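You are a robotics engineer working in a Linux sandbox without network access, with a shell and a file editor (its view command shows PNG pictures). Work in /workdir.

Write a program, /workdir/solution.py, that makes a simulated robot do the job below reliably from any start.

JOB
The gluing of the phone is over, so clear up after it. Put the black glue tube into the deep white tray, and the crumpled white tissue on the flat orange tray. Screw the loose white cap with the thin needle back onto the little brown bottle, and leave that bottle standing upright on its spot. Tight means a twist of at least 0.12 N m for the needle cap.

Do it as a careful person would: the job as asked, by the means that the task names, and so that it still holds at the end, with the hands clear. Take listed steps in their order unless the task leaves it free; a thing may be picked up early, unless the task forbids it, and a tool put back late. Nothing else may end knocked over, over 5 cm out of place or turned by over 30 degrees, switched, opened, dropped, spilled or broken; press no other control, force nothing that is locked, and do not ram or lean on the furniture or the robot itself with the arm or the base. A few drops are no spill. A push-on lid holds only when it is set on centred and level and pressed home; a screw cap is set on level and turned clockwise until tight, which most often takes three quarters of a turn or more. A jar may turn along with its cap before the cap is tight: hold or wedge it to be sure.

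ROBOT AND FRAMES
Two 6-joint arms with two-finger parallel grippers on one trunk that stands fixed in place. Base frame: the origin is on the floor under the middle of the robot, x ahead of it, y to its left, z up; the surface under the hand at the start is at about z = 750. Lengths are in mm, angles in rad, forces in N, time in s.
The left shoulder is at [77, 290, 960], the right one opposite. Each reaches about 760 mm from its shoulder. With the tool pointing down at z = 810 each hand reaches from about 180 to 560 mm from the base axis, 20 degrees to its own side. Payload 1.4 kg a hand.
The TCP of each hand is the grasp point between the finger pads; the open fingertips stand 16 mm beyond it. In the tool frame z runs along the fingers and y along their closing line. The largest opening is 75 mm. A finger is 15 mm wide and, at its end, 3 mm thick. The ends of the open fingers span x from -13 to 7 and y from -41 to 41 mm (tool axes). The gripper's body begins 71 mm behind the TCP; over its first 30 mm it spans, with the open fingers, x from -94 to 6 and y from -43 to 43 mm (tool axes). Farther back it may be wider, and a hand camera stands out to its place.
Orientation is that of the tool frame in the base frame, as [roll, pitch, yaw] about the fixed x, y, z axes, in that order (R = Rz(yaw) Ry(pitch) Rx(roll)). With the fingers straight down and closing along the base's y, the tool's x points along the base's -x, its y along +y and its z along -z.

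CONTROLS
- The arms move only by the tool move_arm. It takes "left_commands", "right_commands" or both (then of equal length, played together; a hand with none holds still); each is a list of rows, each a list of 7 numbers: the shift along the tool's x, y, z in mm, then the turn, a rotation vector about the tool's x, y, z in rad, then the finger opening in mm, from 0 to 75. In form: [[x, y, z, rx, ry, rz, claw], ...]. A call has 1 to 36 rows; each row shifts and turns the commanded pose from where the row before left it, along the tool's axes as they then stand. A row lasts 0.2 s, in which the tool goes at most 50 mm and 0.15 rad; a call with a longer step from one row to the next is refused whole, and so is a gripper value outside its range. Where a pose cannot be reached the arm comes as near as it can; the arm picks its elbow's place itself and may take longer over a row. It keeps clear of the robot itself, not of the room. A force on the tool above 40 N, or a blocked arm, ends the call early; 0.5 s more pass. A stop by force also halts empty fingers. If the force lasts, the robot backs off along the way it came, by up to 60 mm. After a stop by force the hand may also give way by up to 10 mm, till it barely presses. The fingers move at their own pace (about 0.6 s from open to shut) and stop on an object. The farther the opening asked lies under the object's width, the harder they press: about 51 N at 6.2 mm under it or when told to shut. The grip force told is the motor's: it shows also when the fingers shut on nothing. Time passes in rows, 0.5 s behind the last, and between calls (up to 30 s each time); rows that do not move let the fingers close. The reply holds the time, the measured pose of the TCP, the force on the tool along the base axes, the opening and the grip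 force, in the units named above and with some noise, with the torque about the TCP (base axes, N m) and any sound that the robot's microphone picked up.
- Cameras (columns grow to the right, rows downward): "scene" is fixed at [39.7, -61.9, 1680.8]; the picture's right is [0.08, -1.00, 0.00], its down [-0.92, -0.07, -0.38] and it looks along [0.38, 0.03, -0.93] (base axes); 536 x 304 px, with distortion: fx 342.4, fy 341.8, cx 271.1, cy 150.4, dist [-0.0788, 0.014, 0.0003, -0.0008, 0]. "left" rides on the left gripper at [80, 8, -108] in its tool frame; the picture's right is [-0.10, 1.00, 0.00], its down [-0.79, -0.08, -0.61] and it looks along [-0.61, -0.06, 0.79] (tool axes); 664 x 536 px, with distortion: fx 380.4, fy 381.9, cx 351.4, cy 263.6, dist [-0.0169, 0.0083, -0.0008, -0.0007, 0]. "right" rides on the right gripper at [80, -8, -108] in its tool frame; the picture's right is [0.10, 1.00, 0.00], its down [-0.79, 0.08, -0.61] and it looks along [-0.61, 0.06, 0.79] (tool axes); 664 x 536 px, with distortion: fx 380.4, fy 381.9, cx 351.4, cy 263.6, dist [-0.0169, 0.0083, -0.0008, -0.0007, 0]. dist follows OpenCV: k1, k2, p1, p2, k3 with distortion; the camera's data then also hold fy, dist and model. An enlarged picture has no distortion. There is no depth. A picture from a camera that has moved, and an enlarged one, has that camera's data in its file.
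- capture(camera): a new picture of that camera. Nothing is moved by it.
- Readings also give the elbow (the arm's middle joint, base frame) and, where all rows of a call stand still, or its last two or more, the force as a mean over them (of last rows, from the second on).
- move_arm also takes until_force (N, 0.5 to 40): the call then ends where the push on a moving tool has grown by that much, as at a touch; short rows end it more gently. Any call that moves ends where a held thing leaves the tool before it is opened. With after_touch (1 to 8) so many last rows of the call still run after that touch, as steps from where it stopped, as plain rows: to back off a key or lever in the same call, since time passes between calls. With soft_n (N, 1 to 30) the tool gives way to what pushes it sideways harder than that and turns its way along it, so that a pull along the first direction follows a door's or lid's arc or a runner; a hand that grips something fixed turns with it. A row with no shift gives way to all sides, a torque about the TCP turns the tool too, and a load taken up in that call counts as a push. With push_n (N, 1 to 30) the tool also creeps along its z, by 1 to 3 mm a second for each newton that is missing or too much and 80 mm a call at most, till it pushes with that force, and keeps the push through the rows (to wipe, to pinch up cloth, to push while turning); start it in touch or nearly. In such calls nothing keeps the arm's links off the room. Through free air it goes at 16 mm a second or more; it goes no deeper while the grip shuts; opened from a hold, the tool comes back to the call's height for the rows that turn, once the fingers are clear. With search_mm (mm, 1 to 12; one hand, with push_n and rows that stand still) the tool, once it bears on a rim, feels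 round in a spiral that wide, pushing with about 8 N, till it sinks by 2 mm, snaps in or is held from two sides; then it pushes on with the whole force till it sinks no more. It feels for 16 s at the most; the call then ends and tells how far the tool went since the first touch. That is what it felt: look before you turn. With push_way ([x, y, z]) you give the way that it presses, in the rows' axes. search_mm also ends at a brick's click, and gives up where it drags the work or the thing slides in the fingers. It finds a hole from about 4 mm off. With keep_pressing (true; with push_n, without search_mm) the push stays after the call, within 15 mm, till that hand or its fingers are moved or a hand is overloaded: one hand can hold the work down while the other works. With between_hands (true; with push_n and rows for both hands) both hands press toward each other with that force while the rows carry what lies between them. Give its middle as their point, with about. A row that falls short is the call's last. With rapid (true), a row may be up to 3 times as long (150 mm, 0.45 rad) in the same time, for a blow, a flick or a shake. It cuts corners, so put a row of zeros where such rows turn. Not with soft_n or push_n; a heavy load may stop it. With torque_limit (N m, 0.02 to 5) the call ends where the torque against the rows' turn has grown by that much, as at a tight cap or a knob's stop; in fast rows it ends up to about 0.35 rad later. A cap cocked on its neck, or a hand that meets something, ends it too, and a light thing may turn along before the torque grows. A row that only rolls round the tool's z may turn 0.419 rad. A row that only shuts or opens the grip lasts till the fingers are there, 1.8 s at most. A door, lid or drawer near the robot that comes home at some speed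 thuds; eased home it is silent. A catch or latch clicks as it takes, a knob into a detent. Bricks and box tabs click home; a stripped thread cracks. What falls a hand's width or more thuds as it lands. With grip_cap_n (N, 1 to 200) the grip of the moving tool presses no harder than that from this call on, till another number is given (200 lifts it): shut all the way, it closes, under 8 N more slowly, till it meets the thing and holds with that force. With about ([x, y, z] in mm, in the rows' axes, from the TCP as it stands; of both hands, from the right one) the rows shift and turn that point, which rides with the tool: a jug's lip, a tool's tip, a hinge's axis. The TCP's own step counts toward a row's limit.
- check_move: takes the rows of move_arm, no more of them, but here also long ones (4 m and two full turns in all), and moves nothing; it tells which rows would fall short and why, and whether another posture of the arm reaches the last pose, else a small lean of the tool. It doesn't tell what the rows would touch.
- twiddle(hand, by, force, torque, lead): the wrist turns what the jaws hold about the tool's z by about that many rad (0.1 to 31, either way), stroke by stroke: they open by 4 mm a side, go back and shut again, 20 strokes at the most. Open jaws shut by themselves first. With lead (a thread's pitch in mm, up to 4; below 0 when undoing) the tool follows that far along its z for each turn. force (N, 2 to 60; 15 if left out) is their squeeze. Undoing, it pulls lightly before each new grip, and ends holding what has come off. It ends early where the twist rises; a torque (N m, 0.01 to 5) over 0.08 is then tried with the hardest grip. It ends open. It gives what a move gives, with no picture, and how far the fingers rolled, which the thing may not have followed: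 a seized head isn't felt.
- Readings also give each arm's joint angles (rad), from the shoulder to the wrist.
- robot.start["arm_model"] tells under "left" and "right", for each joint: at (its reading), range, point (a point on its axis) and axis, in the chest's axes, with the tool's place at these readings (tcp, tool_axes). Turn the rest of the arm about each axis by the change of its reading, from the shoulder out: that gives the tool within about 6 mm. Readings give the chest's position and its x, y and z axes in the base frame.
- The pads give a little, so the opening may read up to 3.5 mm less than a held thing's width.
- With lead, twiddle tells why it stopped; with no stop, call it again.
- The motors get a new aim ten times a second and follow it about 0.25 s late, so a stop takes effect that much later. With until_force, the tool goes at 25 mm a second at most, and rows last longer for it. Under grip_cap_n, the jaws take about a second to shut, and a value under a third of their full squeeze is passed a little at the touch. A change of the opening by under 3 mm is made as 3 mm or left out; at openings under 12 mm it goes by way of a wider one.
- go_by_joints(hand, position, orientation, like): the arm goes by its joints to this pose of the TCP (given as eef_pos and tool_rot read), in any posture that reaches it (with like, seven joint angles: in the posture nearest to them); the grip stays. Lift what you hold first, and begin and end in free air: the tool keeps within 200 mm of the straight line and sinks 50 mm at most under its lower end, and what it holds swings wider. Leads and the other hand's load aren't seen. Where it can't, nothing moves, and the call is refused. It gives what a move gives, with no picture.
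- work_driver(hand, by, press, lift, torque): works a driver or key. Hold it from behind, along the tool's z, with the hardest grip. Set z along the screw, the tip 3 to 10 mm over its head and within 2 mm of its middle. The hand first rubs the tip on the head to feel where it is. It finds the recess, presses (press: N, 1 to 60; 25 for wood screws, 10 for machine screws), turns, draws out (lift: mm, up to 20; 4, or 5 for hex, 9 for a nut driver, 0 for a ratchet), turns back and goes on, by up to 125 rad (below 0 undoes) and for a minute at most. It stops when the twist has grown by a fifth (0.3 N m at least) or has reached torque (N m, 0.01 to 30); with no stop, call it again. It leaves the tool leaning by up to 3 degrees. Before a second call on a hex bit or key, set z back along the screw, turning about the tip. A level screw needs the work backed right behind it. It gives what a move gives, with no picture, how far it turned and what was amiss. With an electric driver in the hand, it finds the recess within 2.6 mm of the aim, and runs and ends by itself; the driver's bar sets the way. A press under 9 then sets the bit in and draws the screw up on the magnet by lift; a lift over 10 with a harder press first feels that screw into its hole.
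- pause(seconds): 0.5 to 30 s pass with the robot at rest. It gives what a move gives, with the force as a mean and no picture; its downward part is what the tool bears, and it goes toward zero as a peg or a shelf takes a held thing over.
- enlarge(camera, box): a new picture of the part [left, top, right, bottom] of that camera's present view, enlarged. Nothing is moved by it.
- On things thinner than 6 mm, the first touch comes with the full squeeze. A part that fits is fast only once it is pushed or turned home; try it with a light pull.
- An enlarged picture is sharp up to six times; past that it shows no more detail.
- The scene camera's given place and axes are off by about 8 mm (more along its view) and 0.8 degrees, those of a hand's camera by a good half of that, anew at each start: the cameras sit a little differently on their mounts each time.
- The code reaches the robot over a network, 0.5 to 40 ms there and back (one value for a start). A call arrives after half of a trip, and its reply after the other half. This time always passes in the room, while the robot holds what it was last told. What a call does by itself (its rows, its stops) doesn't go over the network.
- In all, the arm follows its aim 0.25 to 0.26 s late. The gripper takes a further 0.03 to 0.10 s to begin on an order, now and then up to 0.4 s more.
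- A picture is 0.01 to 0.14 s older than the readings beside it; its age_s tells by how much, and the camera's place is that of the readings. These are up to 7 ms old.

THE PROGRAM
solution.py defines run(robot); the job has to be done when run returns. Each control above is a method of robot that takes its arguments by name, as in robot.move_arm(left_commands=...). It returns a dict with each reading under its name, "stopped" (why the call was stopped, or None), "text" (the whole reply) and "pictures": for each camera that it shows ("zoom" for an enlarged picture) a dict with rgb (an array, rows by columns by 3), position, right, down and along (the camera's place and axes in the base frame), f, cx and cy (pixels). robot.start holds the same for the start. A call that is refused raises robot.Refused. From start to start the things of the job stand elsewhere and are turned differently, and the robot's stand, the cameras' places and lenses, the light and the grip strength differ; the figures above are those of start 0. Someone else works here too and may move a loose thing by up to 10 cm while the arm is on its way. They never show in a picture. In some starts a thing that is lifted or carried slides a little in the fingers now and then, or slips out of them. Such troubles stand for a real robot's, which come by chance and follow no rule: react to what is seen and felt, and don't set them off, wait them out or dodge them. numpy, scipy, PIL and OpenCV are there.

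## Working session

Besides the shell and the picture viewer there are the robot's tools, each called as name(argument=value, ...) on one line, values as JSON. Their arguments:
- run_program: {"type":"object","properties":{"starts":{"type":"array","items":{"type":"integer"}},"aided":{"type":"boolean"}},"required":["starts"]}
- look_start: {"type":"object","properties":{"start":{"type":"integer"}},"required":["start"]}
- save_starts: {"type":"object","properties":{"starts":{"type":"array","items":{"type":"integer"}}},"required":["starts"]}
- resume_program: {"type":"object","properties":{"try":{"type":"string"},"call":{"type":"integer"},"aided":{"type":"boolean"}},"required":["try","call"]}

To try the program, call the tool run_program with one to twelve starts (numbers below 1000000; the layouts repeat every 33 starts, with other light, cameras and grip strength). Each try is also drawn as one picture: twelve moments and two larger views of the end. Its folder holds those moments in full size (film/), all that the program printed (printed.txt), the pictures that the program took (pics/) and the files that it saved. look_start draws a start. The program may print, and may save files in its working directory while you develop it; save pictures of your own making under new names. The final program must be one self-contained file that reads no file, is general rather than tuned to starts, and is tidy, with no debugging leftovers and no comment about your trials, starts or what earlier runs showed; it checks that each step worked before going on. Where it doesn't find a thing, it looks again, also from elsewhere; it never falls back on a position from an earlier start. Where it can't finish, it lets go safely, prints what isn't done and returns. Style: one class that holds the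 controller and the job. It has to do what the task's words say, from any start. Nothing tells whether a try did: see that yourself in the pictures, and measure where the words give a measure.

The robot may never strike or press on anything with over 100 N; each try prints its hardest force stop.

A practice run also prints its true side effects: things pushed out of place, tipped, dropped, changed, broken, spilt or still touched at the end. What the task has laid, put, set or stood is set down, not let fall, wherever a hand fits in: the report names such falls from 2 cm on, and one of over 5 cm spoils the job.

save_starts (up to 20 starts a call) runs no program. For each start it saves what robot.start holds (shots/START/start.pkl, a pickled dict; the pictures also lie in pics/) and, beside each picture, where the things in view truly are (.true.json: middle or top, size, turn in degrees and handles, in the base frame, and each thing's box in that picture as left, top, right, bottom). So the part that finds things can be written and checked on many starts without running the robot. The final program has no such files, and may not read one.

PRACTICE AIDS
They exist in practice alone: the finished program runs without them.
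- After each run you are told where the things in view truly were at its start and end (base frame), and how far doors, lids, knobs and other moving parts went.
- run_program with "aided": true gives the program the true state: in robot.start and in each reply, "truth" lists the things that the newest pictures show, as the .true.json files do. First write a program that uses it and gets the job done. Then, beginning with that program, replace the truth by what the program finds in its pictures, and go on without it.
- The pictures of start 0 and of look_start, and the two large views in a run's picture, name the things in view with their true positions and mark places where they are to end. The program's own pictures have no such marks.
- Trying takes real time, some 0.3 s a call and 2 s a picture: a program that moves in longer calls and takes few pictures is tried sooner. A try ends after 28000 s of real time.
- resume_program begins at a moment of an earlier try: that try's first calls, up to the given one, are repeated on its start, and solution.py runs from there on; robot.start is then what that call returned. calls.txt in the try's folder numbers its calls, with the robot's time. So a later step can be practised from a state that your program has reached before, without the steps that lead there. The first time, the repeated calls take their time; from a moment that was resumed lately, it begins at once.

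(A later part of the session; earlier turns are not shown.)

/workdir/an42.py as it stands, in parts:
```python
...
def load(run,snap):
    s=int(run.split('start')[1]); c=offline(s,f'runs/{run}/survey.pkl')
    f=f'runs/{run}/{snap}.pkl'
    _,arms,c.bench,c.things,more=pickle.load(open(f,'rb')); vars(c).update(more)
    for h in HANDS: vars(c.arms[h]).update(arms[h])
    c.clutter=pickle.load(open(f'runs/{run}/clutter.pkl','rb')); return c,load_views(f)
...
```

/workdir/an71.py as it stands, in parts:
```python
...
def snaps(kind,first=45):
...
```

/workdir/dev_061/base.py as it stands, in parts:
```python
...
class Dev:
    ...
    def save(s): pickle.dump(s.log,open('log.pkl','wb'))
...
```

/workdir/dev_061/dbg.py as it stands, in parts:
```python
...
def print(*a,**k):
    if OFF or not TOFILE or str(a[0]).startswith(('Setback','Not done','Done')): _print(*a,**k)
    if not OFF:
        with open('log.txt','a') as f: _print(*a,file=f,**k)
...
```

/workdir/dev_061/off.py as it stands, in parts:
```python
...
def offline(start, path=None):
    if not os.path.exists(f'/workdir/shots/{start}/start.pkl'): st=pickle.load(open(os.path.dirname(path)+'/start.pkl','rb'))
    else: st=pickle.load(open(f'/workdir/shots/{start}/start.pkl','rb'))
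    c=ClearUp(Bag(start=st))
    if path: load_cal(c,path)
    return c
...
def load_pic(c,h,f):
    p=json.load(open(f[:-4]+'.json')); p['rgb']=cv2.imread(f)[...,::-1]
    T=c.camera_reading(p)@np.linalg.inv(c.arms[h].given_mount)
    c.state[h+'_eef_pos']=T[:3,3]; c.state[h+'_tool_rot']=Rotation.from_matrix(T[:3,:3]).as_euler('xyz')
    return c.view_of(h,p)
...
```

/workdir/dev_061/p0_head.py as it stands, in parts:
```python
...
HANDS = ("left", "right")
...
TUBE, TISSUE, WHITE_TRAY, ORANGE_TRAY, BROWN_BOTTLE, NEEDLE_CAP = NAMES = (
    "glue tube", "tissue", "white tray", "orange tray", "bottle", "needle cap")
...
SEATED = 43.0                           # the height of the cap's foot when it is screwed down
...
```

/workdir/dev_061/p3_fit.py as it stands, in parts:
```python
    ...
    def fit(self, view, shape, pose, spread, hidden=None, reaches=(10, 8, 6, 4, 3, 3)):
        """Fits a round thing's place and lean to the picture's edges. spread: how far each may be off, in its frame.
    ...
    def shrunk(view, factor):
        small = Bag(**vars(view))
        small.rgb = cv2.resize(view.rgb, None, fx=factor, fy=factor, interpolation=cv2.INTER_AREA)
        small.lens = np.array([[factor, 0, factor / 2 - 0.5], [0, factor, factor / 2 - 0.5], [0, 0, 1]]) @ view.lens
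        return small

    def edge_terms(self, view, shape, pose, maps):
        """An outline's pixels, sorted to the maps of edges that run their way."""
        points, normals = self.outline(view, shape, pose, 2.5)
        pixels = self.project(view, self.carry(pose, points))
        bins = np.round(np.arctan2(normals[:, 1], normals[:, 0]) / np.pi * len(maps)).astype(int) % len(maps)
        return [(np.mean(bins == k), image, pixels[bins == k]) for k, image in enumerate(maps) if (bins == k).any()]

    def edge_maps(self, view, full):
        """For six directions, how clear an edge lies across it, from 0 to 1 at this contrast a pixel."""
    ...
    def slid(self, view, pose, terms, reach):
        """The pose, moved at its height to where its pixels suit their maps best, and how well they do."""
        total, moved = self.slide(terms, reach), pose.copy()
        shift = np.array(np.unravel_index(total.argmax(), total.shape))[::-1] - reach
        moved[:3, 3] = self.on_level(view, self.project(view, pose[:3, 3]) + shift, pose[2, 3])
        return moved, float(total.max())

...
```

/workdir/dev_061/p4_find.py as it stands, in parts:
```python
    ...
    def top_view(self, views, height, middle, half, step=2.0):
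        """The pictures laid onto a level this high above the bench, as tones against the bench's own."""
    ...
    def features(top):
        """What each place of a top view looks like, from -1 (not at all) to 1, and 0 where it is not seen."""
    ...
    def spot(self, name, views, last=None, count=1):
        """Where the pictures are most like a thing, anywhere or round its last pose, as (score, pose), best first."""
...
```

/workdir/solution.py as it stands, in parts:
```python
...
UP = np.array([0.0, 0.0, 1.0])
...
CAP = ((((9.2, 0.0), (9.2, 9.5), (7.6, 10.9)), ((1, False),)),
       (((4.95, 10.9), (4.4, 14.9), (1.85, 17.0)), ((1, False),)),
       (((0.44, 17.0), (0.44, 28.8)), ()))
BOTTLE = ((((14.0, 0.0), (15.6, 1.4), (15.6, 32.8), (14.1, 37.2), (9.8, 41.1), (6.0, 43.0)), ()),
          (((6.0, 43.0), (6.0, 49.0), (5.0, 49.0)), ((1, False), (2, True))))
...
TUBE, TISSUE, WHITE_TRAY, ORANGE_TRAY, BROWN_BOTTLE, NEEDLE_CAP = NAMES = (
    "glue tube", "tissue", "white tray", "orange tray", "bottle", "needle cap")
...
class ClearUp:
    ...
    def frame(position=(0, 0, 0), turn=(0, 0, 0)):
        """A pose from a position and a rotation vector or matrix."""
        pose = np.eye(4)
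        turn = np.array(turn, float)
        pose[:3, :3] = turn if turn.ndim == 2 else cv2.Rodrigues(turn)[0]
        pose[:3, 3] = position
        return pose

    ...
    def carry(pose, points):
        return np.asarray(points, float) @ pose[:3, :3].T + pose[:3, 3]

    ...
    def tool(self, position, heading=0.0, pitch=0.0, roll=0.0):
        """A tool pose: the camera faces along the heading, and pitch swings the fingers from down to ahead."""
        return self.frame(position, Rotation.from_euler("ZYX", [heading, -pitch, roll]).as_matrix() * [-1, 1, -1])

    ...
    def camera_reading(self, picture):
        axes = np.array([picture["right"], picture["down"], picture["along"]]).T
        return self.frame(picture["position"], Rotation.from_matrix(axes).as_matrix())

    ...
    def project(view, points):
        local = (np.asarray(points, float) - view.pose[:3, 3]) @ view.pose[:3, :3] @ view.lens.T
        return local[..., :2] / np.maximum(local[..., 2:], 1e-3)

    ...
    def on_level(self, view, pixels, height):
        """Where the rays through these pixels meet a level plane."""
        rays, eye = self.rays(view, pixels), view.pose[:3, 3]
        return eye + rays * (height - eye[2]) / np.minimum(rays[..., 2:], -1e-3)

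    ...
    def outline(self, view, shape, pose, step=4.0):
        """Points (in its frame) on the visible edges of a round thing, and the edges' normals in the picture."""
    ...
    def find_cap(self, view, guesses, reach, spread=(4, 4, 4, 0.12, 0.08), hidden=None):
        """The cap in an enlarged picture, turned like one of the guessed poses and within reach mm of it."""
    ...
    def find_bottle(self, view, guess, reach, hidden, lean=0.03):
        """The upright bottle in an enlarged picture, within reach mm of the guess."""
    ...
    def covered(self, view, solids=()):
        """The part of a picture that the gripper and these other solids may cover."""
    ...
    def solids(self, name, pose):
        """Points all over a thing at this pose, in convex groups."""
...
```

View /tmp/m.png

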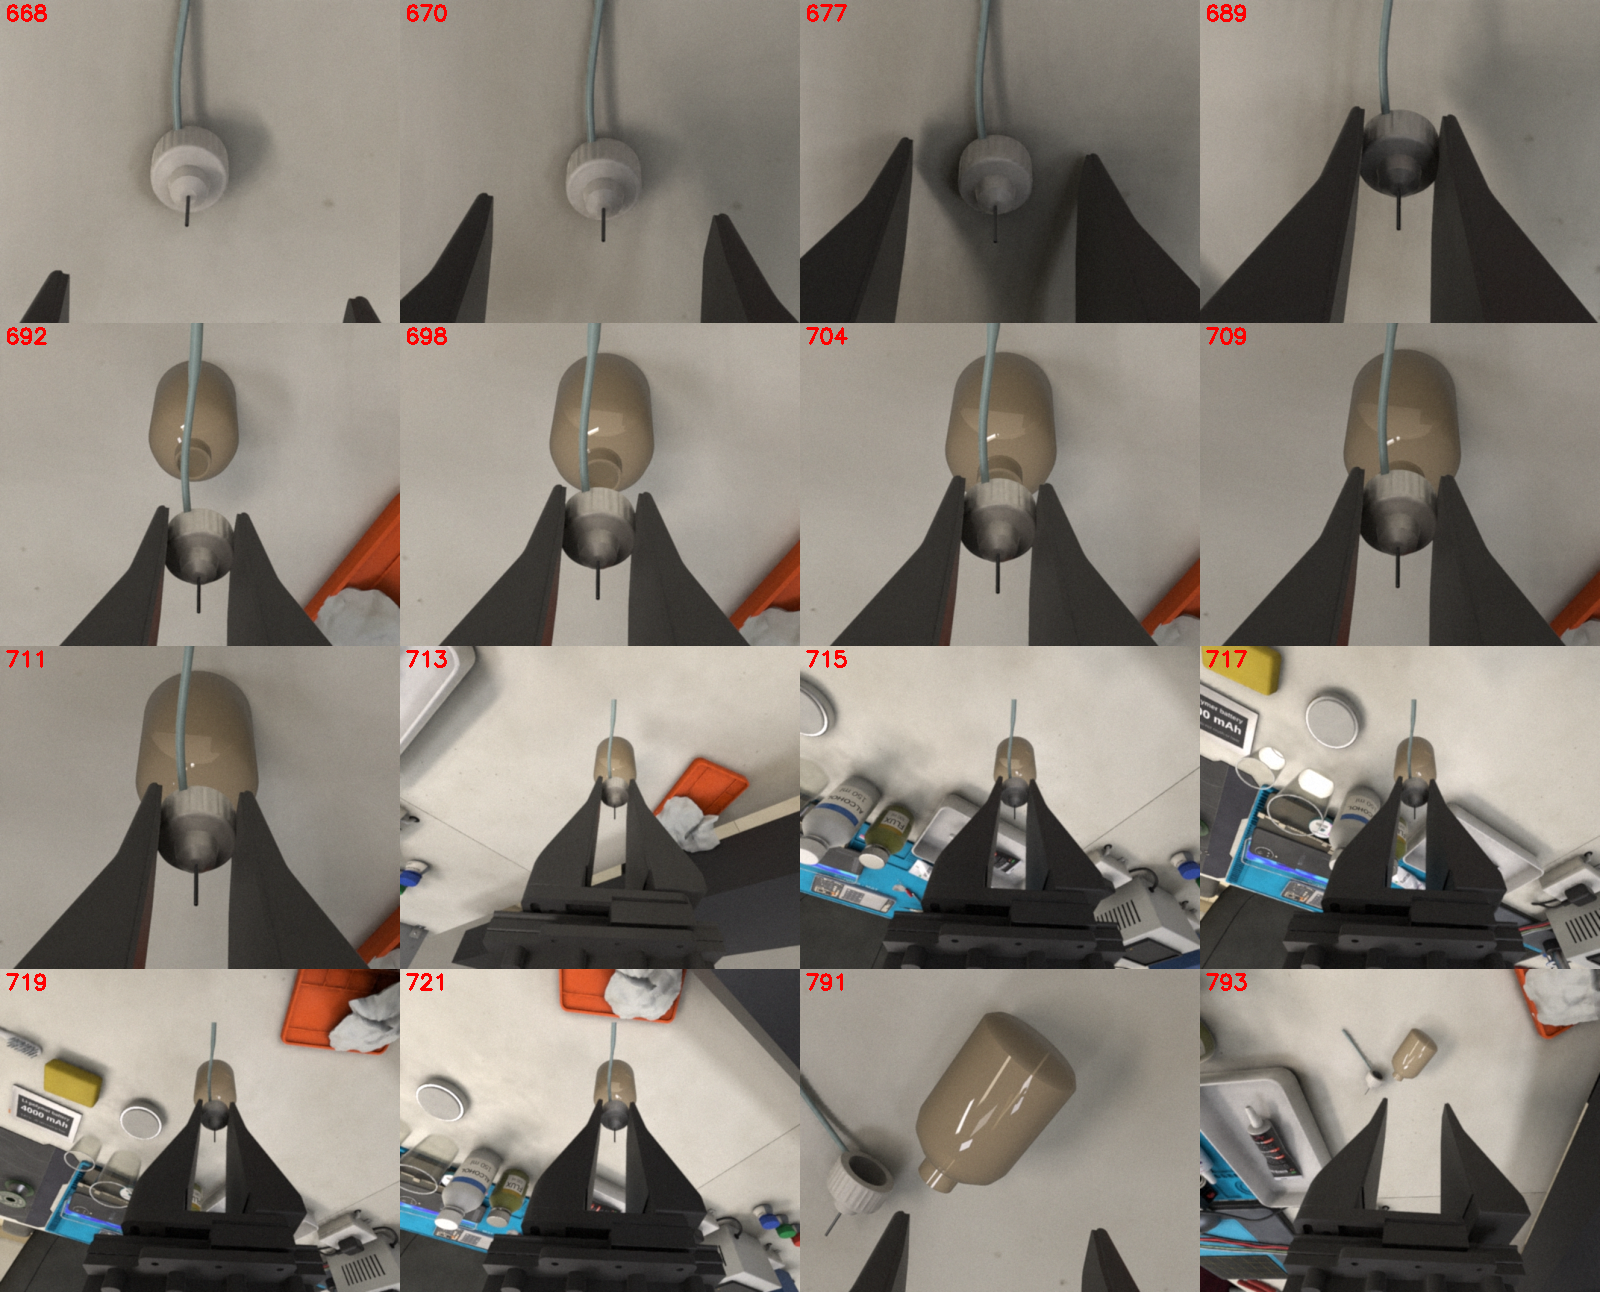

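```bash
cd /workdir && cat an73.py; cat runs/061_start227/pics/711_zoom.json; cat dev/dbg.py; ls shots | head -50 | tr '\n' ' '; ls runs | grep -E '^0(5[0-9]|6)' | tr '\n' ' '
```

```text
src=open('an71.py').read().split("def fb")[0]; exec(src)
out=[]; R=[]
def tr_(c,what,*a):
    if what=='capped': R.append(a[2:6])
    if what=='bottle': R.append(a[3:])
ClearUp.trace=tr_
ClearUp.line=lambda *a,**k: (_ for _ in ()).throw(Setback('bottle rejected'))
ClearUp.raised=lambda *a,**k: None
for run,n,c,v,rest in snaps('capped'):
    h=v.hand; load=c.arms[h].load; c.zoom=lambda *a: v; c.true_tool=lambda *a: v.tool
    kind='hang' if load else 'shut' if v.opening<22 else 'free'; ld=None
    if not load: c.things=pickle.load(open(f'runs/{run}/f{n-1:03d}.pkl','rb'))[3]
    if kind=='shut':
        cap=c.frame(c.carry(v.tool,[1.5,0,15]),UP*(c.strap+np.pi)); ld=Bag(pose=np.linalg.inv(v.tool)@cap)
    R.clear()
    try: c.see_capped(h,ld)
    except Setback as e: print(run,n,kind,e,R); continue
    old=np.array(re.findall(r'-?[\d.]+',rest)[:4],float)
    out.append((run,n,kind,[R[-1][1],old[3],R[-1][0][2]-old[2],np.linalg.norm(R[-1][0][:2]),*R[-1][2:4]]))
for k in ('free','shut','hang'):
    a=np.array([o[3] for o in out if o[2]==k]); print(k,len(a),'share old dz aside bshare bscore'); print(np.percentile(a,[0,1,3,10,50,90,100],axis=0).round(2))
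    for o in sorted([o for o in out if o[2]==k],key=lambda o:-abs(o[3][2]))[:4]: print('  ',o[:2],np.round(o[3],2))
{"position": [421.0, -186.1, 913.8], "right": [-0.5823, -0.8128, -0.0166], "down": [-0.599, 0.4152, 0.6847], "along": [-0.5496, 0.4087, -0.7287], "f": 1080.8, "cx": 311.3, "cy": 363.3, "age_s": 0.038}
import pickle, time
np.set_printoptions(precision=2, suppress=True, linewidth=160)
def say(c, h, tag='', goal=None):
    T = c.true_tool(h); s = c.state
    extra = '' if goal is None else f"miss {T[:3,3]-goal[:3,3]} {np.degrees(c.turn_of(T@np.linalg.inv(goal)))}"
    print(f"{tag} t={s['t']} {h} {T[:3,3].round(1)} {extra} F {s[h+'_ft_force']} T {s[h+'_torque']} op {s[h+'_opening']} {s[h+'_gripper_force']}")
def truth(c, name):
    t = c.state['truth']; t = t['things'] if isinstance(t, dict) else t
    t = [x for x in t if x['name'] == name]
    return t[0] if t else None
def draw(c, view, items, name):
    im = view.rgb.copy()
    for shape, pose in items:
        for u in c.project(view, c.carry(pose, c.outline(view, shape, pose, 6.)[0])):
            cv2.circle(im, tuple(np.int32(u*16)), 14, (255, 0, 0), -1, cv2.LINE_AA, 4)
    cv2.imwrite(name, im[..., ::-1])
def save_views(c, views, name):
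    out = []
    for v in views:
        d = dict(vars(v)); d['rgb'] = cv2.imencode('.png', v.rgb)[1]; out.append(d)
    pickle.dump((out, {h: dict(vars(a)) for h, a in c.arms.items()}, c.bench, c.things, dict(strap=c.strap,twist=c.twist,stand=c.stand)), open(name, 'wb'))
def cal(c, name):
    views = c.survey(); c.calibrate(views); save_views(c, views, name)
    for h in HANDS: print(np.degrees(c.arms[h].offsets), c.arms[h].mount[:3,3])
    return views
def load_cal(c, path):
    for h, a in pickle.load(open(path, 'rb'))[1].items():
        for k in ('offsets', 'mount', 'free', 'given_mount'): setattr(c.arms[h], k, a[k])
        c.arms[h].opening = c.state[h+'_opening']
def lean(T):
    return 'lean %.1f toward %.0f' % (np.degrees(np.arccos(abs(T[2,2]))), np.degrees(np.arctan2(T[1,2], T[0,2])))
FLIP = np.diag([-1., 1, -1, 1])
def resumed(robot, start, path):
    now = dict(robot.start); robot.start = pickle.load(open(f'/workdir/shots/{start}/start.pkl', 'rb'))
    c = ClearUp(robot); c.state.update(now); load_cal(c, '/workdir/' + path)
    for h in HANDS:
        if c.state[h+'_gripper_force'] > 3: c.arms[h].opening = 0
    return c
def both(c,h,held,bot,name,span=80):
    T=c.true_tool(h); mid=(c.carry(T@held,[0,0,20])+c.carry(bot,[0,0,20]))/2
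    v=c.zoom(h,mid,span)
    gs=[v.tool@held@c.frame(turn=[0,a,0]) for a in np.radians(np.arange(-8,9,4))]
    p,share,score=c.find_cap(v,gs,10,[4,2,6,.03,.1]); q=np.linalg.inv(v.tool)@p
    b,bs,bsc=c.find_bottle(v,bot[:3,3],8,c.covered(v,p))
    r=np.linalg.inv(b)@p
    print(name,'held',q[:3,3],q[:3,2],round(share,2),'bottle',b[:3,3],lean(b),round(bs,2),'rel',r[:3,3],lean(r))
    draw(c,v,[(CAP,p),(BOTTLE,b)],name+'.png')
    return q,b
def tr(c,names=('needle',)):
    t=c.state['truth']; t = t['things'] if isinstance(t, dict) else t
    print('   ',[(x['name'],x['centre'],x.get('yaw'),x.get('tilt')) for x in t if any(n in x['name'] for n in names)])
def capped(c,h,bot,name):
    v=c.zoom(h,c.carry(bot,[0,0,40]),80)
    cap=bot@c.frame([0,0,44])
    b,bs,bsc=c.find_bottle(v,bot[:3,3],8,c.covered(v,cap))
    p,share,score=c.find_cap(v,[b@c.frame([0,0,44],[0,0,a]) for a in np.arange(24)*np.pi/12],3,[2,2,3,.03,.03])
    r=np.linalg.inv(b)@p; q=np.linalg.inv(v.tool)@p
    print(name,'cap in tool',q[:3,3],q[:3,2],round(share,2),'bottle',b[:3,3],lean(b),round(bs,2),'rel',r[:3,3],lean(r),'strap',np.degrees(np.arctan2(-p[1,0],-p[0,0])).round())
    draw(c,v,[(CAP,p),(BOTTLE,b)],name+'.png')
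    return p,b
def unload(c,h):
    r=c.call('go_by_joints',hand=h,position=c.state[h+'_eef_pos'],orientation=c.state[h+'_tool_rot'],like=c.state[h+'_joint angles']); c.arms[h].lead=np.zeros(6); return r
def tt(c,names=('tissue','black glue','parts tray')):
    c.state.update(c.robot.capture(camera='scene'))
    t=c.state['truth']; t = t['things'] if isinstance(t, dict) else t
    for x in t:
        if any(n in x['name'] for n in names) and 'cap of' not in x['name']: print('    ',*[v for k,v in x.items() if k not in('box','size')])

_print=print
def print(*a,**k):
    if OFF or not TOFILE or str(a[0]).startswith(('Setback','Not done','Done')): _print(*a,**k)
    if not OFF:
        with open('log.txt','a') as f: _print(*a,file=f,**k)
TOFILE=True
def trace(c,what,*a):
    t=c.state['t']
    def P(T): return '(%.0f,%.0f,%.0f|%.0f)'%(*T[:2,3],T[2,3]-c.bench,np.degrees(c.bearing(T[:3,0])))
    def H(T): return '(%.0f,%.0f,%.0f|h%.0f p%.0f r%.0f)'%(*T[:2,3],T[2,3]-c.bench,np.degrees(c.heading(T)),np.degrees(np.arctan2(-T[2,0],-T[2,2])),np.degrees(np.arcsin(T[2,1])))
    if what in('see','again'): print(t,what,a[0],'%.2f'%a[1],P(a[2]),'d',(a[2]-a[3])[:2,3].round(0))
    elif what=='pick': print(t,'pick',a[0],H(a[2]))
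    elif what in('put','relay'): print(t,what,a[0] and '%.1f %s'%(a[0][0],H(a[0][1])))
    elif what in('grip','touch'): s=c.state; h=a[0]; print(t,what,H(c.true_tool(h)),s[h+'_opening'],s[h+'_gripper_force'],s[h+'_ft_force'])
    elif what=='stock':
        print(t,'bench %.1f'%c.bench,{n:P(p) for n,p in c.things.items()})
        if not OFF: save_views(c,a[0],'survey.pkl'); pickle.dump(dict(c.robot.start),open('start.pkl','wb')); pickle.dump(c.clutter,open('clutter.pkl','wb'))
    elif what in('loose','held','bottle','capped','hanging'):
        global NP; NP+=1; draw(c,a[0],a[1],'f%03d_%s.png'%(NP,what)); save_views(c,[a[0]],'f%03d.pkl'%NP); print(t,NP,what,*[P(x) if getattr(x,'shape',0)==(4,4) else np.round(x,2) for x in a[2:]])
    elif what in('stroke','twist') and 'truth' in c.state: print(t,what,*a); tt(c,('needle',))
    else: print(t,what,*[P(x) if getattr(x,'shape',0)==(4,4) else np.round(x,2) if isinstance(x,(float,np.ndarray)) else x for x in a])
ClearUp.trace=trace; OFF=False; NP=0
_look=ClearUp.look
def look(c,h):
    v=_look(c,h)
    if c.clutter is not None: LOOKS.append(v); save_views(c,[v],'look%02d.pkl'%len(LOOKS))
    return v
ClearUp.look=look; LOOKS=[]
def resume(robot,run,snap):
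    now=dict(robot.start); robot.start=pickle.load(open(f'/workdir/runs/{run}/start.pkl','rb'))
    c=ClearUp(robot); c.state.update(now)
    vs,arms,c.bench,things=pickle.load(open(f'/workdir/runs/{run}/survey.pkl','rb'))[:4]
    for h in HANDS: vars(c.arms[h]).update(arms[h])
    vs=[Bag(**d) for d in vs]
    for v in vs: v.rgb=cv2.imdecode(v.rgb,1)
    if os.path.exists(f'/workdir/runs/{run}/clutter.pkl'): c.clutter=pickle.load(open(f'/workdir/runs/{run}/clutter.pkl','rb'))
    else: c.take_stock(vs)
    _,arms,c.bench,c.things,*more=pickle.load(open(f'/workdir/runs/{run}/{snap}.pkl','rb'))
    for h in HANDS: vars(c.arms[h]).update(arms[h])
    if more: vars(c).update(more[0])
    return c
import os
0 1 10 100 101 102 103 104 105 106 107 108 109 11 110 111 112 113 114 115 116 117 118 119 12 120 121 122 123 124 125 126 127 128 129 13 130 131 132 133 134 135 136 137 138 139 14 15 16 17 050_start36 051_start107 051_start113 051_start128 051_start129 051_start36 051_start55 052_start55 053_start55 054_start123 054_start129 054_start135 054_start136 054_start137 054_start26 054_start36 054_start55 055_start135 056_start10 056_start6 056_start7 057_start7 058_start2 058_start4 058_start7 059_start209 059_start210 059_start211 059_start212 059_start213 059_start214 059_start215 059_start216 059_start217 059_start218 059_start219 059_start220 060_start214 060_start216 060_start218 061_start221 061_start222 061_start223 061_start224 061_start225 061_start226 061_start227 061_start228 061_start229 061_start230 061_start231 061_start232 
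```

save_starts(starts=[227])

```text
shots/227: start.pkl, pics/000_scene.true.json, pics/000_right.true.json, pics/000_left.true.json
```

```bash
cd /workdir && cat an71.py | head -30; cat > an74.py <<'E'
import pickle,json,sys
exec(open('solution.py').read())
np.set_printoptions(precision=2,suppress=True,linewidth=150)
class R: pass
r=R(); r.start=pickle.load(open('shots/227/start.pkl','rb'))
c=ClearUp(r)
ims=[]
for n in (692,698,704,709,711):
    j=json.load(open(f'runs/061_start227/pics/{n}_zoom.json')); rgb=cv2.imread(f'runs/061_start227/pics/{n}_zoom.png')[...,::-1].copy()
    pose=c.camera_reading(j)
    v=Bag(hand='right',rgb=rgb,lens=np.array([[j['f'],0,j['cx']],[0,j['f'],j['cy']],[0,0,1]]),pose=pose,tool=pose@np.linalg.inv(c.arms['right'].given_mount),opening=17.5,load=None)
    g=v.tool@c.frame([1.5,0,16],c.tool([0,0,0])[:3,:3])
    gs=[v.tool@c.frame([0,0,11],[0,t,0])@c.frame([0,0,-11])@np.linalg.inv(v.tool)@g@c.frame(turn=UP*a) for t in np.radians([0,5,-5]) for a in (0,np.pi)]
    cap,sh,sc=c.find_cap(v,gs,10,(3,1.5,5,0.03,0.1))
    if n==692: 
        # bottle from pixel
        neck=c.on_level(v,[322,228],cap[2,3]-38); guess=neck-49*UP
    hid=c.covered(v,c.solids(NEEDLE_CAP,cap))
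    for k in range(2):
        b,bs,bsc=c.find_bottle(v,guess,12,hid); print(n,'cap',cap[:3,3],round(sh,2),'bottle',b[:3,3],round(bs,2),round(bsc,2),'over',(cap[2,3]-b[2,3]-49).round(1)); guess=b[:3,3]
    im=rgb.copy(); im[hid]//=2
    for shape,p in ((CAP,cap),(BOTTLE,b)):
        for u in c.project(v,c.carry(p,c.outline(v,shape,p,6.)[0])): cv2.circle(im,tuple(np.int32(u)),2,(255,0,0),-1)
    ims.append(cv2.resize(im,(400,323))[...,::-1])
cv2.imwrite('/tmp/m.png',np.hstack(ims))
E
python3 an74.py
```

```text
exec(open('/workdir/dev/off.py').read())
import re
def snaps(kind,first=45):
    for f in sorted(glob.glob('runs/0[4-9]*/log.txt')):
        run=f.split('/')[1]
        if int(run[:3])<first or not os.path.exists(f'runs/{run}/start.pkl'): continue
        c=None
        for l in open(f):
            m=re.match(r'[\d.]+ (\d+) (%s) (.*)'%kind,l)
            if not m: continue
            c=c or ClearUp(Bag(start=pickle.load(open(f'runs/{run}/start.pkl','rb'))))
            p=f'runs/{run}/f{int(m[1]):03d}.pkl'
            _,arms,c.bench,c.things,more=pickle.load(open(p,'rb')); vars(c).update(more)
            for h in HANDS: vars(c.arms[h]).update(arms[h])
            yield run,int(m[1]),c,load_views(p)[0],m[3]
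def fb(self, view, guess, reach, hidden, lean=0.03, mask=True, multi=True):
    small = self.shrunk(view, min(1.0, 2.0 / self.scale(view, guess[:3,3])))
    scale, pose, tones = self.scale(small, guess[:3,3]), guess, self.tones(small)
    shown=cv2.resize(1-hidden.astype(np.float32),small.rgb.shape[1::-1],interpolation=cv2.INTER_AREA)
    shown=cv2.erode(shown,np.ones((5,5))) if mask else 1
    edges = [e*shown for e in self.edge_maps(small, 0.06)]
    brown = tones[..., 0] - tones[..., 2]
    brown = np.clip((brown - np.median(brown)) / 0.15, 0, 1)
    for span in (reach, 4):
        body = self.project(small, self.carry(pose, list(product((-8, 8), (-8, 8), (5, 15, 25, 35)))))
        terms = self.edge_terms(small, BOTTLE, pose, edges) + [(1, brown, body)]
        pose, score = self.slid(small, pose, terms, int(span * scale))
    fits=[self.fit(view, BOTTLE, p, [4, 4, 4, lean, lean], hidden) for p in ([pose,guess] if multi else [pose])]
    return fits,score
if __name__=='__main__':
692 cap [ 339.79 -133.7   833.5 ] 0.74 bottle [ 340.01 -131.67  746.3 ] 0.83 1.76 over 38.2
692 cap [ 339.79 -133.7   833.5 ] 0.74 bottle [ 340.02 -131.68  746.35] 0.84 1.75 over 38.1
698 cap [ 340.38 -130.02  813.19] 0.76 bottle [ 339.41 -130.34  746.48] 0.88 1.8 over 17.7
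698 cap [ 340.38 -130.02  813.19] 0.76 bottle [ 339.41 -130.34  746.47] 0.89 1.81 over 17.7
704 cap [ 341.11 -131.38  804.63] 0.76 bottle [ 340.03 -131.45  746.54] 0.97 1.72 over 9.1
704 cap [ 341.11 -131.38  804.63] 0.76 bottle [ 340.03 -131.46  746.54] 0.97 1.72 over 9.1
709 cap [ 341.17 -130.7   798.47] 0.74 bottle [ 339.65 -131.02  746.6 ] 0.98 1.64 over 2.9
709 cap [ 341.17 -130.7   798.47] 0.74 bottle [ 339.65 -131.02  746.6 ] 0.98 1.63 over 2.9
711 cap [ 340.98 -128.95  792.21] 0.72 bottle [ 340.74 -128.77  746.61] 0.98 1.38 over -3.4
711 cap [ 340.98 -128.95  792.21] 0.72 bottle [ 340.74 -128.77  746.61] 0.99 1.41 over -3.4
```

View /tmp/m.png

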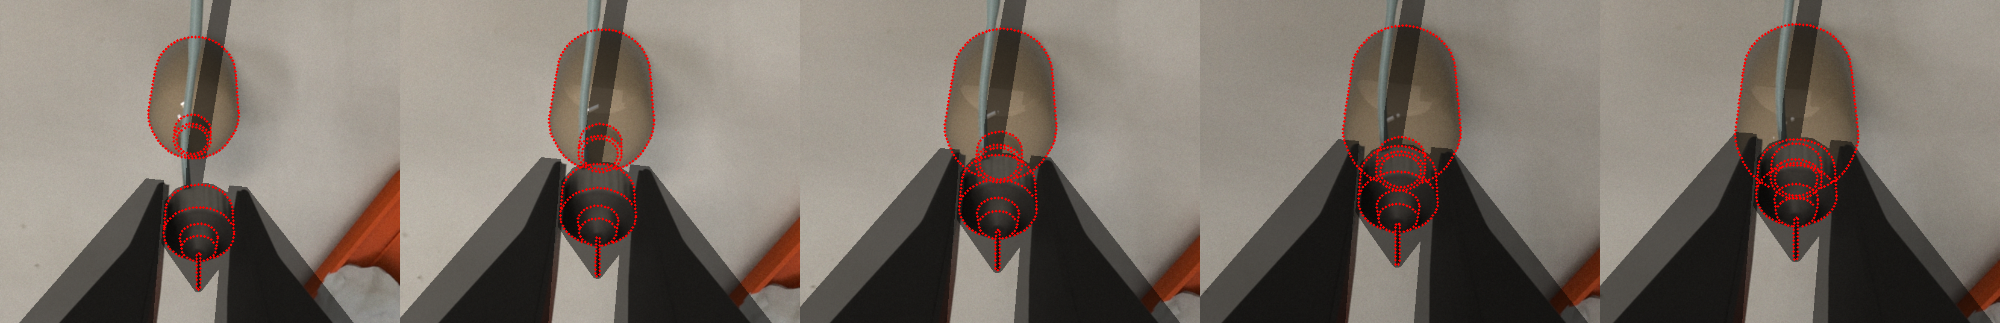

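```bash
cd /workdir && cat >> an74.py <<'E'
rng=np.random.default_rng(0); res=[]
g0=guess.copy()
for k in range(150):
    g=g0+rng.normal(0,[2,2,2])
    v.tool=pose@np.linalg.inv(c.arms['right'].given_mount)@c.frame(rng.normal(0,1.5,3))
    cp=cap@c.frame(rng.normal(0,.5,3),UP*rng.normal(-0.1,.2))
    hid=c.covered(v,c.solids(NEEDLE_CAP,cp))
    b,bs,bsc=c.find_bottle(v,g,12,hid); res.append((bs,bsc,*(b[:3,3]-g0),*(g-g0)))
res=np.array(res); print(np.percentile(res,[0,2,10,50,100],axis=0)); print(res[res[:,0].argsort()[:6]])
E
python3 an74.py | tail -12; grep -n "def note_bottle" -A10 dev/p*.py | head -20; diff runs/061_start227/solution.py solution.py && echo same
```

```text
711 cap [ 340.98 -128.95  792.21] 0.72 bottle [ 340.74 -128.77  746.61] 0.99 1.41 over -3.4
[[ 0.4   1.32 -4.83 -5.77 -6.99 -5.18 -4.03 -5.31]
 [ 0.42  1.33 -2.21 -2.94 -1.47 -4.12 -3.61 -4.65]
 [ 0.66  1.35 -0.08 -0.06 -0.16 -2.6  -2.81 -2.21]
 [ 0.98  1.4  -0.02  0.01 -0.03 -0.15  0.01 -0.06]
 [ 1.    1.49  5.57  3.88  9.65  5.51  5.75  4.78]]
[[ 0.4   1.37  3.87 -4.07 -1.46 -2.34 -2.87  1.28]
 [ 0.4   1.39  2.79 -2.92 -1.1  -3.39 -1.6   0.57]
 [ 0.41  1.36  3.86 -3.97 -0.16 -3.89 -2.62  2.17]
 [ 0.42  1.33  5.57 -5.77  2.18 -0.87 -2.34  3.48]
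 [ 0.44  1.39 -4.83  0.09 -2.38 -5.01 -1.72 -0.38]
 [ 0.44  1.4  -0.67 -1.4  -1.84 -0.28 -2.57  0.16]]
dev/p6_cap.py:121:    def note_bottle(self, hand, pose, share, score):
dev/p6_cap.py-122-        """Takes in a close sighting of the bottle that stands free. After a poor one, it is sought from higher up."""
dev/p6_cap.py-123-        if share < 0.55 or score < 0.8:
dev/p6_cap.py-124-            here = self.true_tool(hand)
dev/p6_cap.py-125-            self.line(hand, self.raised(hand, here, max(self.bench + 130 - here[2, 3], 0)), pace=0.5, rest=1)
dev/p6_cap.py-126-            self.see(hand, BROWN_BOTTLE)
dev/p6_cap.py-127-            raise Setback("the bottle has been moved")
dev/p6_cap.py-128-        self.things[BROWN_BOTTLE] = self.frame(pose[:3, 3])
dev/p6_cap.py-129-
dev/p6_cap.py-130-    def set_cap_on(self, hand):
dev/p6_cap.py-131-        load = self.arms[hand].load
same
```

```bash
cd /workdir && cat dev/off.py | head -20; grep -n "def find_bottle" -A14 dev/p*.py; grep -h " bottle " runs/060_start214/log.txt | head -8; grep -n "'bottle'" dev/p*.py; nproc
```

```text
import glob, json, os, sys
src=''.join(open(f).read() for f in sorted(glob.glob('/workdir/dev/p?_*.py')))+open('/workdir/dev/dbg.py').read()
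exec(compile(src,'main','exec'))
def offline(start, path=None):
    if not os.path.exists(f'/workdir/shots/{start}/start.pkl'): st=pickle.load(open(os.path.dirname(path)+'/start.pkl','rb'))
    else: st=pickle.load(open(f'/workdir/shots/{start}/start.pkl','rb'))
    c=ClearUp(Bag(start=st))
    if path: load_cal(c,path)
    return c
def load_views(path):
    vs=[Bag(**d) for d in pickle.load(open(path,'rb'))[0]]
    for v in vs: v.rgb=cv2.imdecode(v.rgb,1); v.load=getattr(v,'load',None)
    return vs
def load_pic(c,h,f):
    p=json.load(open(f[:-4]+'.json')); p['rgb']=cv2.imread(f)[...,::-1]
    T=c.camera_reading(p)@np.linalg.inv(c.arms[h].given_mount)
    c.state[h+'_eef_pos']=T[:3,3]; c.state[h+'_tool_rot']=Rotation.from_matrix(T[:3,:3]).as_euler('xyz')
    return c.view_of(h,p)
TN=dict(zip(NAMES,('black glue tube','crumpled tissue','white tray','silicone parts tray','needle cap','needle bottle')))
LAY=pickle.load(open('/workdir/layouts.pkl','rb'))
dev/p3_fit.py:179:    def find_bottle(self, view, guess, reach, hidden, lean=0.03):
dev/p3_fit.py-180-        """The upright bottle in an enlarged picture, within reach mm of the guess."""
dev/p3_fit.py-181-        small = self.shrunk(view, min(1.0, 2.0 / self.scale(view, guess)))
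dev/p3_fit.py-182-        scale, pose, tones = self.scale(small, guess), self.frame(guess), self.tones(small)
dev/p3_fit.py-183-        edges = self.edge_maps(small, 0.06)
dev/p3_fit.py-184-        brown = tones[..., 0] - tones[..., 2]
dev/p3_fit.py-185-        brown = np.clip((brown - np.median(brown)) / 0.15, 0, 1)
dev/p3_fit.py-186-        for span in (reach, 4):
dev/p3_fit.py-187-            body = self.project(small, self.carry(pose, list(product((-8, 8), (-8, 8), (5, 15, 25, 35)))))
dev/p3_fit.py-188-            terms = self.edge_terms(small, BOTTLE, pose, edges) + [(1, brown, body)]
dev/p3_fit.py-189-            pose, score = self.slid(small, pose, terms, int(span * scale))
dev/p3_fit.py-190-        return *self.best_fit(view, BOTTLE, [pose, self.frame(guess)], [4, 4, 4, lean, lean], hidden), score
dev/p3_fit.py-191-
dev/p3_fit.py-192-    def covered(self, view, solids=()):
dev/p3_fit.py-193-        """The part of a picture that the gripper and these other solids may cover."""
307.4 12 bottle [ 277.15 -181.27  746.98] 0.96 1.96
308.8 14 bottle [ 276.05 -180.98  746.9 ] 1.0 1.89
314.3 16 bottle [ 276.63 -180.91  747.7 ] 1.0 1.74
316.6 18 bottle [ 276.47 -180.74  747.41] 0.99 1.48
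318.0 20 bottle [ 276.34 -180.71  746.49] 1.0 1.47
322.6 22 bottle [ 276.5  -180.69  747.42] 1.0 1.54
325.9 24 bottle [ 276.22 -181.4   747.29] 1.0 1.67
331.4 26 bottle [ 275.81 -180.64  747.19] 0.99 1.61
2
```

```bash
cd /workdir && cat > an75.py <<'E'
exec(open('an71.py').read().split("def fb")[0])
import time
def variants(self, view, guess, reach, hidden, lean=0.03):
    small = self.shrunk(view, min(1.0, 2.0 / self.scale(view, guess)))
    scale, tones = self.scale(small, guess), self.tones(small)
    edges0 = self.edge_maps(small, 0.06)
    brown0 = tones[..., 0] - tones[..., 2]
    brown0 = np.clip((brown0 - np.median(brown0)) / 0.15, 0, 1)
    shown=cv2.erode(cv2.resize(1-hidden.astype(np.float32),small.rgb.shape[1::-1],interpolation=cv2.INTER_AREA),np.ones((5,5)))
    sp=[4, 4, 4, lean, lean]
    def slide(edges,brown,w=1):
        pose=self.frame(guess)
        for span in (reach, 4):
            body = self.project(small, self.carry(pose, list(product((-8, 8), (-8, 8), (5, 15, 25, 35)))))
            terms = self.edge_terms(small, BOTTLE, pose, edges) + [(w, brown, body)]
            pose, score = self.slid(small, pose, terms, int(span * scale))
        return pose,score
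    p0,s0=slide(edges0,brown0); p1,s1=slide([e*shown for e in edges0],brown0); p2,s2=slide([e*shown for e in edges0],brown0,0.25)
    f0,f1,f2,fg=[self.fit(view,BOTTLE,p,sp,hidden) for p in (p0,p1,p2,self.frame(guess))]
    def best(fits):
        fits=sorted(fits,key=lambda f:-f[1])
        if fits[0][1]<.7: fits.append(self.fit(view,BOTTLE,fits[0][0],sp,hidden))
        return max(fits,key=lambda f:f[1])
    return [best([f0,fg]),best([f1,fg]),best([f2,fg]),best([f2])],(s0,s1,s2)
rng=np.random.default_rng(int(sys.argv[1])); out=[]
for k,(run,n,c,v,rest) in enumerate(snaps('bottle',50)):
    if k%2!=int(sys.argv[1]): continue
    x=np.array(re.findall(r'-?[\d.]+',rest),float)
    if x[3]<.8: continue
    load=c.arms[v.hand].load; ref=x[:3]
    cap=v.tool@load.pose if load else c.frame(ref+SEATED*UP,UP*(c.strap+np.pi))
    hid=c.covered(v,c.solids(NEEDLE_CAP,cap))
    for _ in range(2):
        fits,sc=variants(c,v,ref+rng.normal(0,[3,3,2]),12,hid)
        out.append([bool(load),cap[2,3]-ref[2]-49]+[f[1] for f in fits]+[np.linalg.norm(f[0][:3,3]-ref) for f in fits]+list(sc))
np.save(f'/tmp/an75_{sys.argv[1]}.npy',np.array(out))
E
(time python3 an75.py 0) 2>&1 | tail -4 & python3 an75.py 1; wait; python3 - <<'E'
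import numpy as np
np.set_printoptions(precision=2,suppress=True,linewidth=150)
a=np.r_[np.load('/tmp/an75_0.npy'),np.load('/tmp/an75_1.npy')]
for name,m in (('far',(a[:,0]==1)&(a[:,1]>5)),('near',(a[:,0]==1)&(a[:,1]<=5)),('capped',a[:,0]==0)):
    b=a[m]; print(name,len(b),'low share',(b[:,2:6]<.55).sum(0),'<.7',(b[:,2:6]<.7).sum(0),'err>2',(b[:,6:10]>2).sum(0),'err>2 accepted',((b[:,6:10]>2)&(b[:,2:6]>.55)).sum(0),'min scores',b[:,10:].min(0),np.percentile(b[:,10:],2,axis=0))
E
```

```text
real	0m29.435s
user	0m27.917s
sys	0m1.077s
far 90 low share [0 0 0 0] <.7 [0 0 0 0] err>2 [0 0 0 0] err>2 accepted [0 0 0 0] min scores [1.04 0.69 0.3 ] [1.06 0.71 0.32]
near 140 low share [1 1 0 0] <.7 [1 1 0 0] err>2 [1 1 0 0] err>2 accepted [0 0 0 0] min scores [1.01 0.67 0.27] [1.04 0.68 0.29]
capped 160 low share [0 0 0 0] <.7 [0 0 0 0] err>2 [0 0 0 0] err>2 accepted [0 0 0 0] min scores [1.19 1.03 0.48] [1.24 1.05 0.5 ]
```

```bash
cd /workdir && cat > an76.py <<'E'
exec(open('/workdir/dev/off.py').read())
OFF=True
c=offline(227); c.bench=747
for h in HANDS: c.arms[h].free=np.ones((536,664),bool)
last=c.frame([195,-135,747],UP*0.5)
vs=[load_pic(c,'right',f'runs/061_start227/pics/{n}_right.png') for n in (193,195,197,199,202)]
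for v in vs: v.opening=68
ims=[]
for sel in ([0],[2],[3],[4],[1,2,3,4]):
    s=[vs[i] for i in sel]
    for name,l in ((TISSUE,last),(ORANGE_TRAY,c.frame([199,-149,747],UP*2.1))):
        sc,p=c.spot(name,s,l)[0]; print(sel,name,round(sc,2),p[:2,3])
    top=c.top_view(s,12,[199,-149],np.array([110,110]),1.0); f=c.features(top)
    rgb=np.clip(np.exp(top.tones)*170,0,255).astype(np.uint8)[...,::-1]
    ims.append(np.vstack([rgb]+[np.dstack([np.uint8(np.clip(f[k]*127+127,0,255))]*3) for k in ('white','orange')]))
cv2.imwrite('/tmp/m.png',np.hstack(ims))
E
python3 an76.py; cat > /tmp/t.py <<'E'
exec(open('an74.py').read().split('rng=')[0])
exec('def variants'+open('an75.py').read().split('def variants')[1].split('rng=')[0])
rng=np.random.default_rng(0); res=[]; g0=guess.copy()
for k in range(150):
    g=g0+rng.normal(0,[2,2,2])
    v.tool=pose@np.linalg.inv(c.arms['right'].given_mount)@c.frame(rng.normal(0,1.5,3))
    cp=cap@c.frame(rng.normal(0,.5,3),UP*rng.normal(-0.1,.2))
    fits,sc=variants(c,v,g,12,c.covered(v,c.solids(NEEDLE_CAP,cp))); res.append([f[1] for f in fits]+list(sc))
res=np.array(res); print((res[:,:4]<.55).sum(0),(res[:,:4]<.8).sum(0),res[:,4:].min(0))
E
cp /tmp/m.png /tmp/m1.png; python3 /tmp/t.py | tail -1
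```

```text
[0] tissue 0.47 [255.24 -41.43]
[0] orange tray 0.73 [ 195.   -152.12]
[2] tissue 0.43 [ 173.18 -128.66]
[2] orange tray 0.71 [ 192.  -151.5]
[3] tissue 0.43 [ 199.56 -113.52]
[3] orange tray 0.71 [ 190.5 -154.5]
[4] tissue 0.48 [ 171.14 -128.34]
[4] orange tray 0.74 [ 190.93 -152.37]
[1, 2, 3, 4] tissue 0.42 [ 171.7  -128.06]
[1, 2, 3, 4] orange tray 0.75 [ 192. -153.]
[8 0 0 0] [19  0  0  0] [1.32 1.1  0.47]
```

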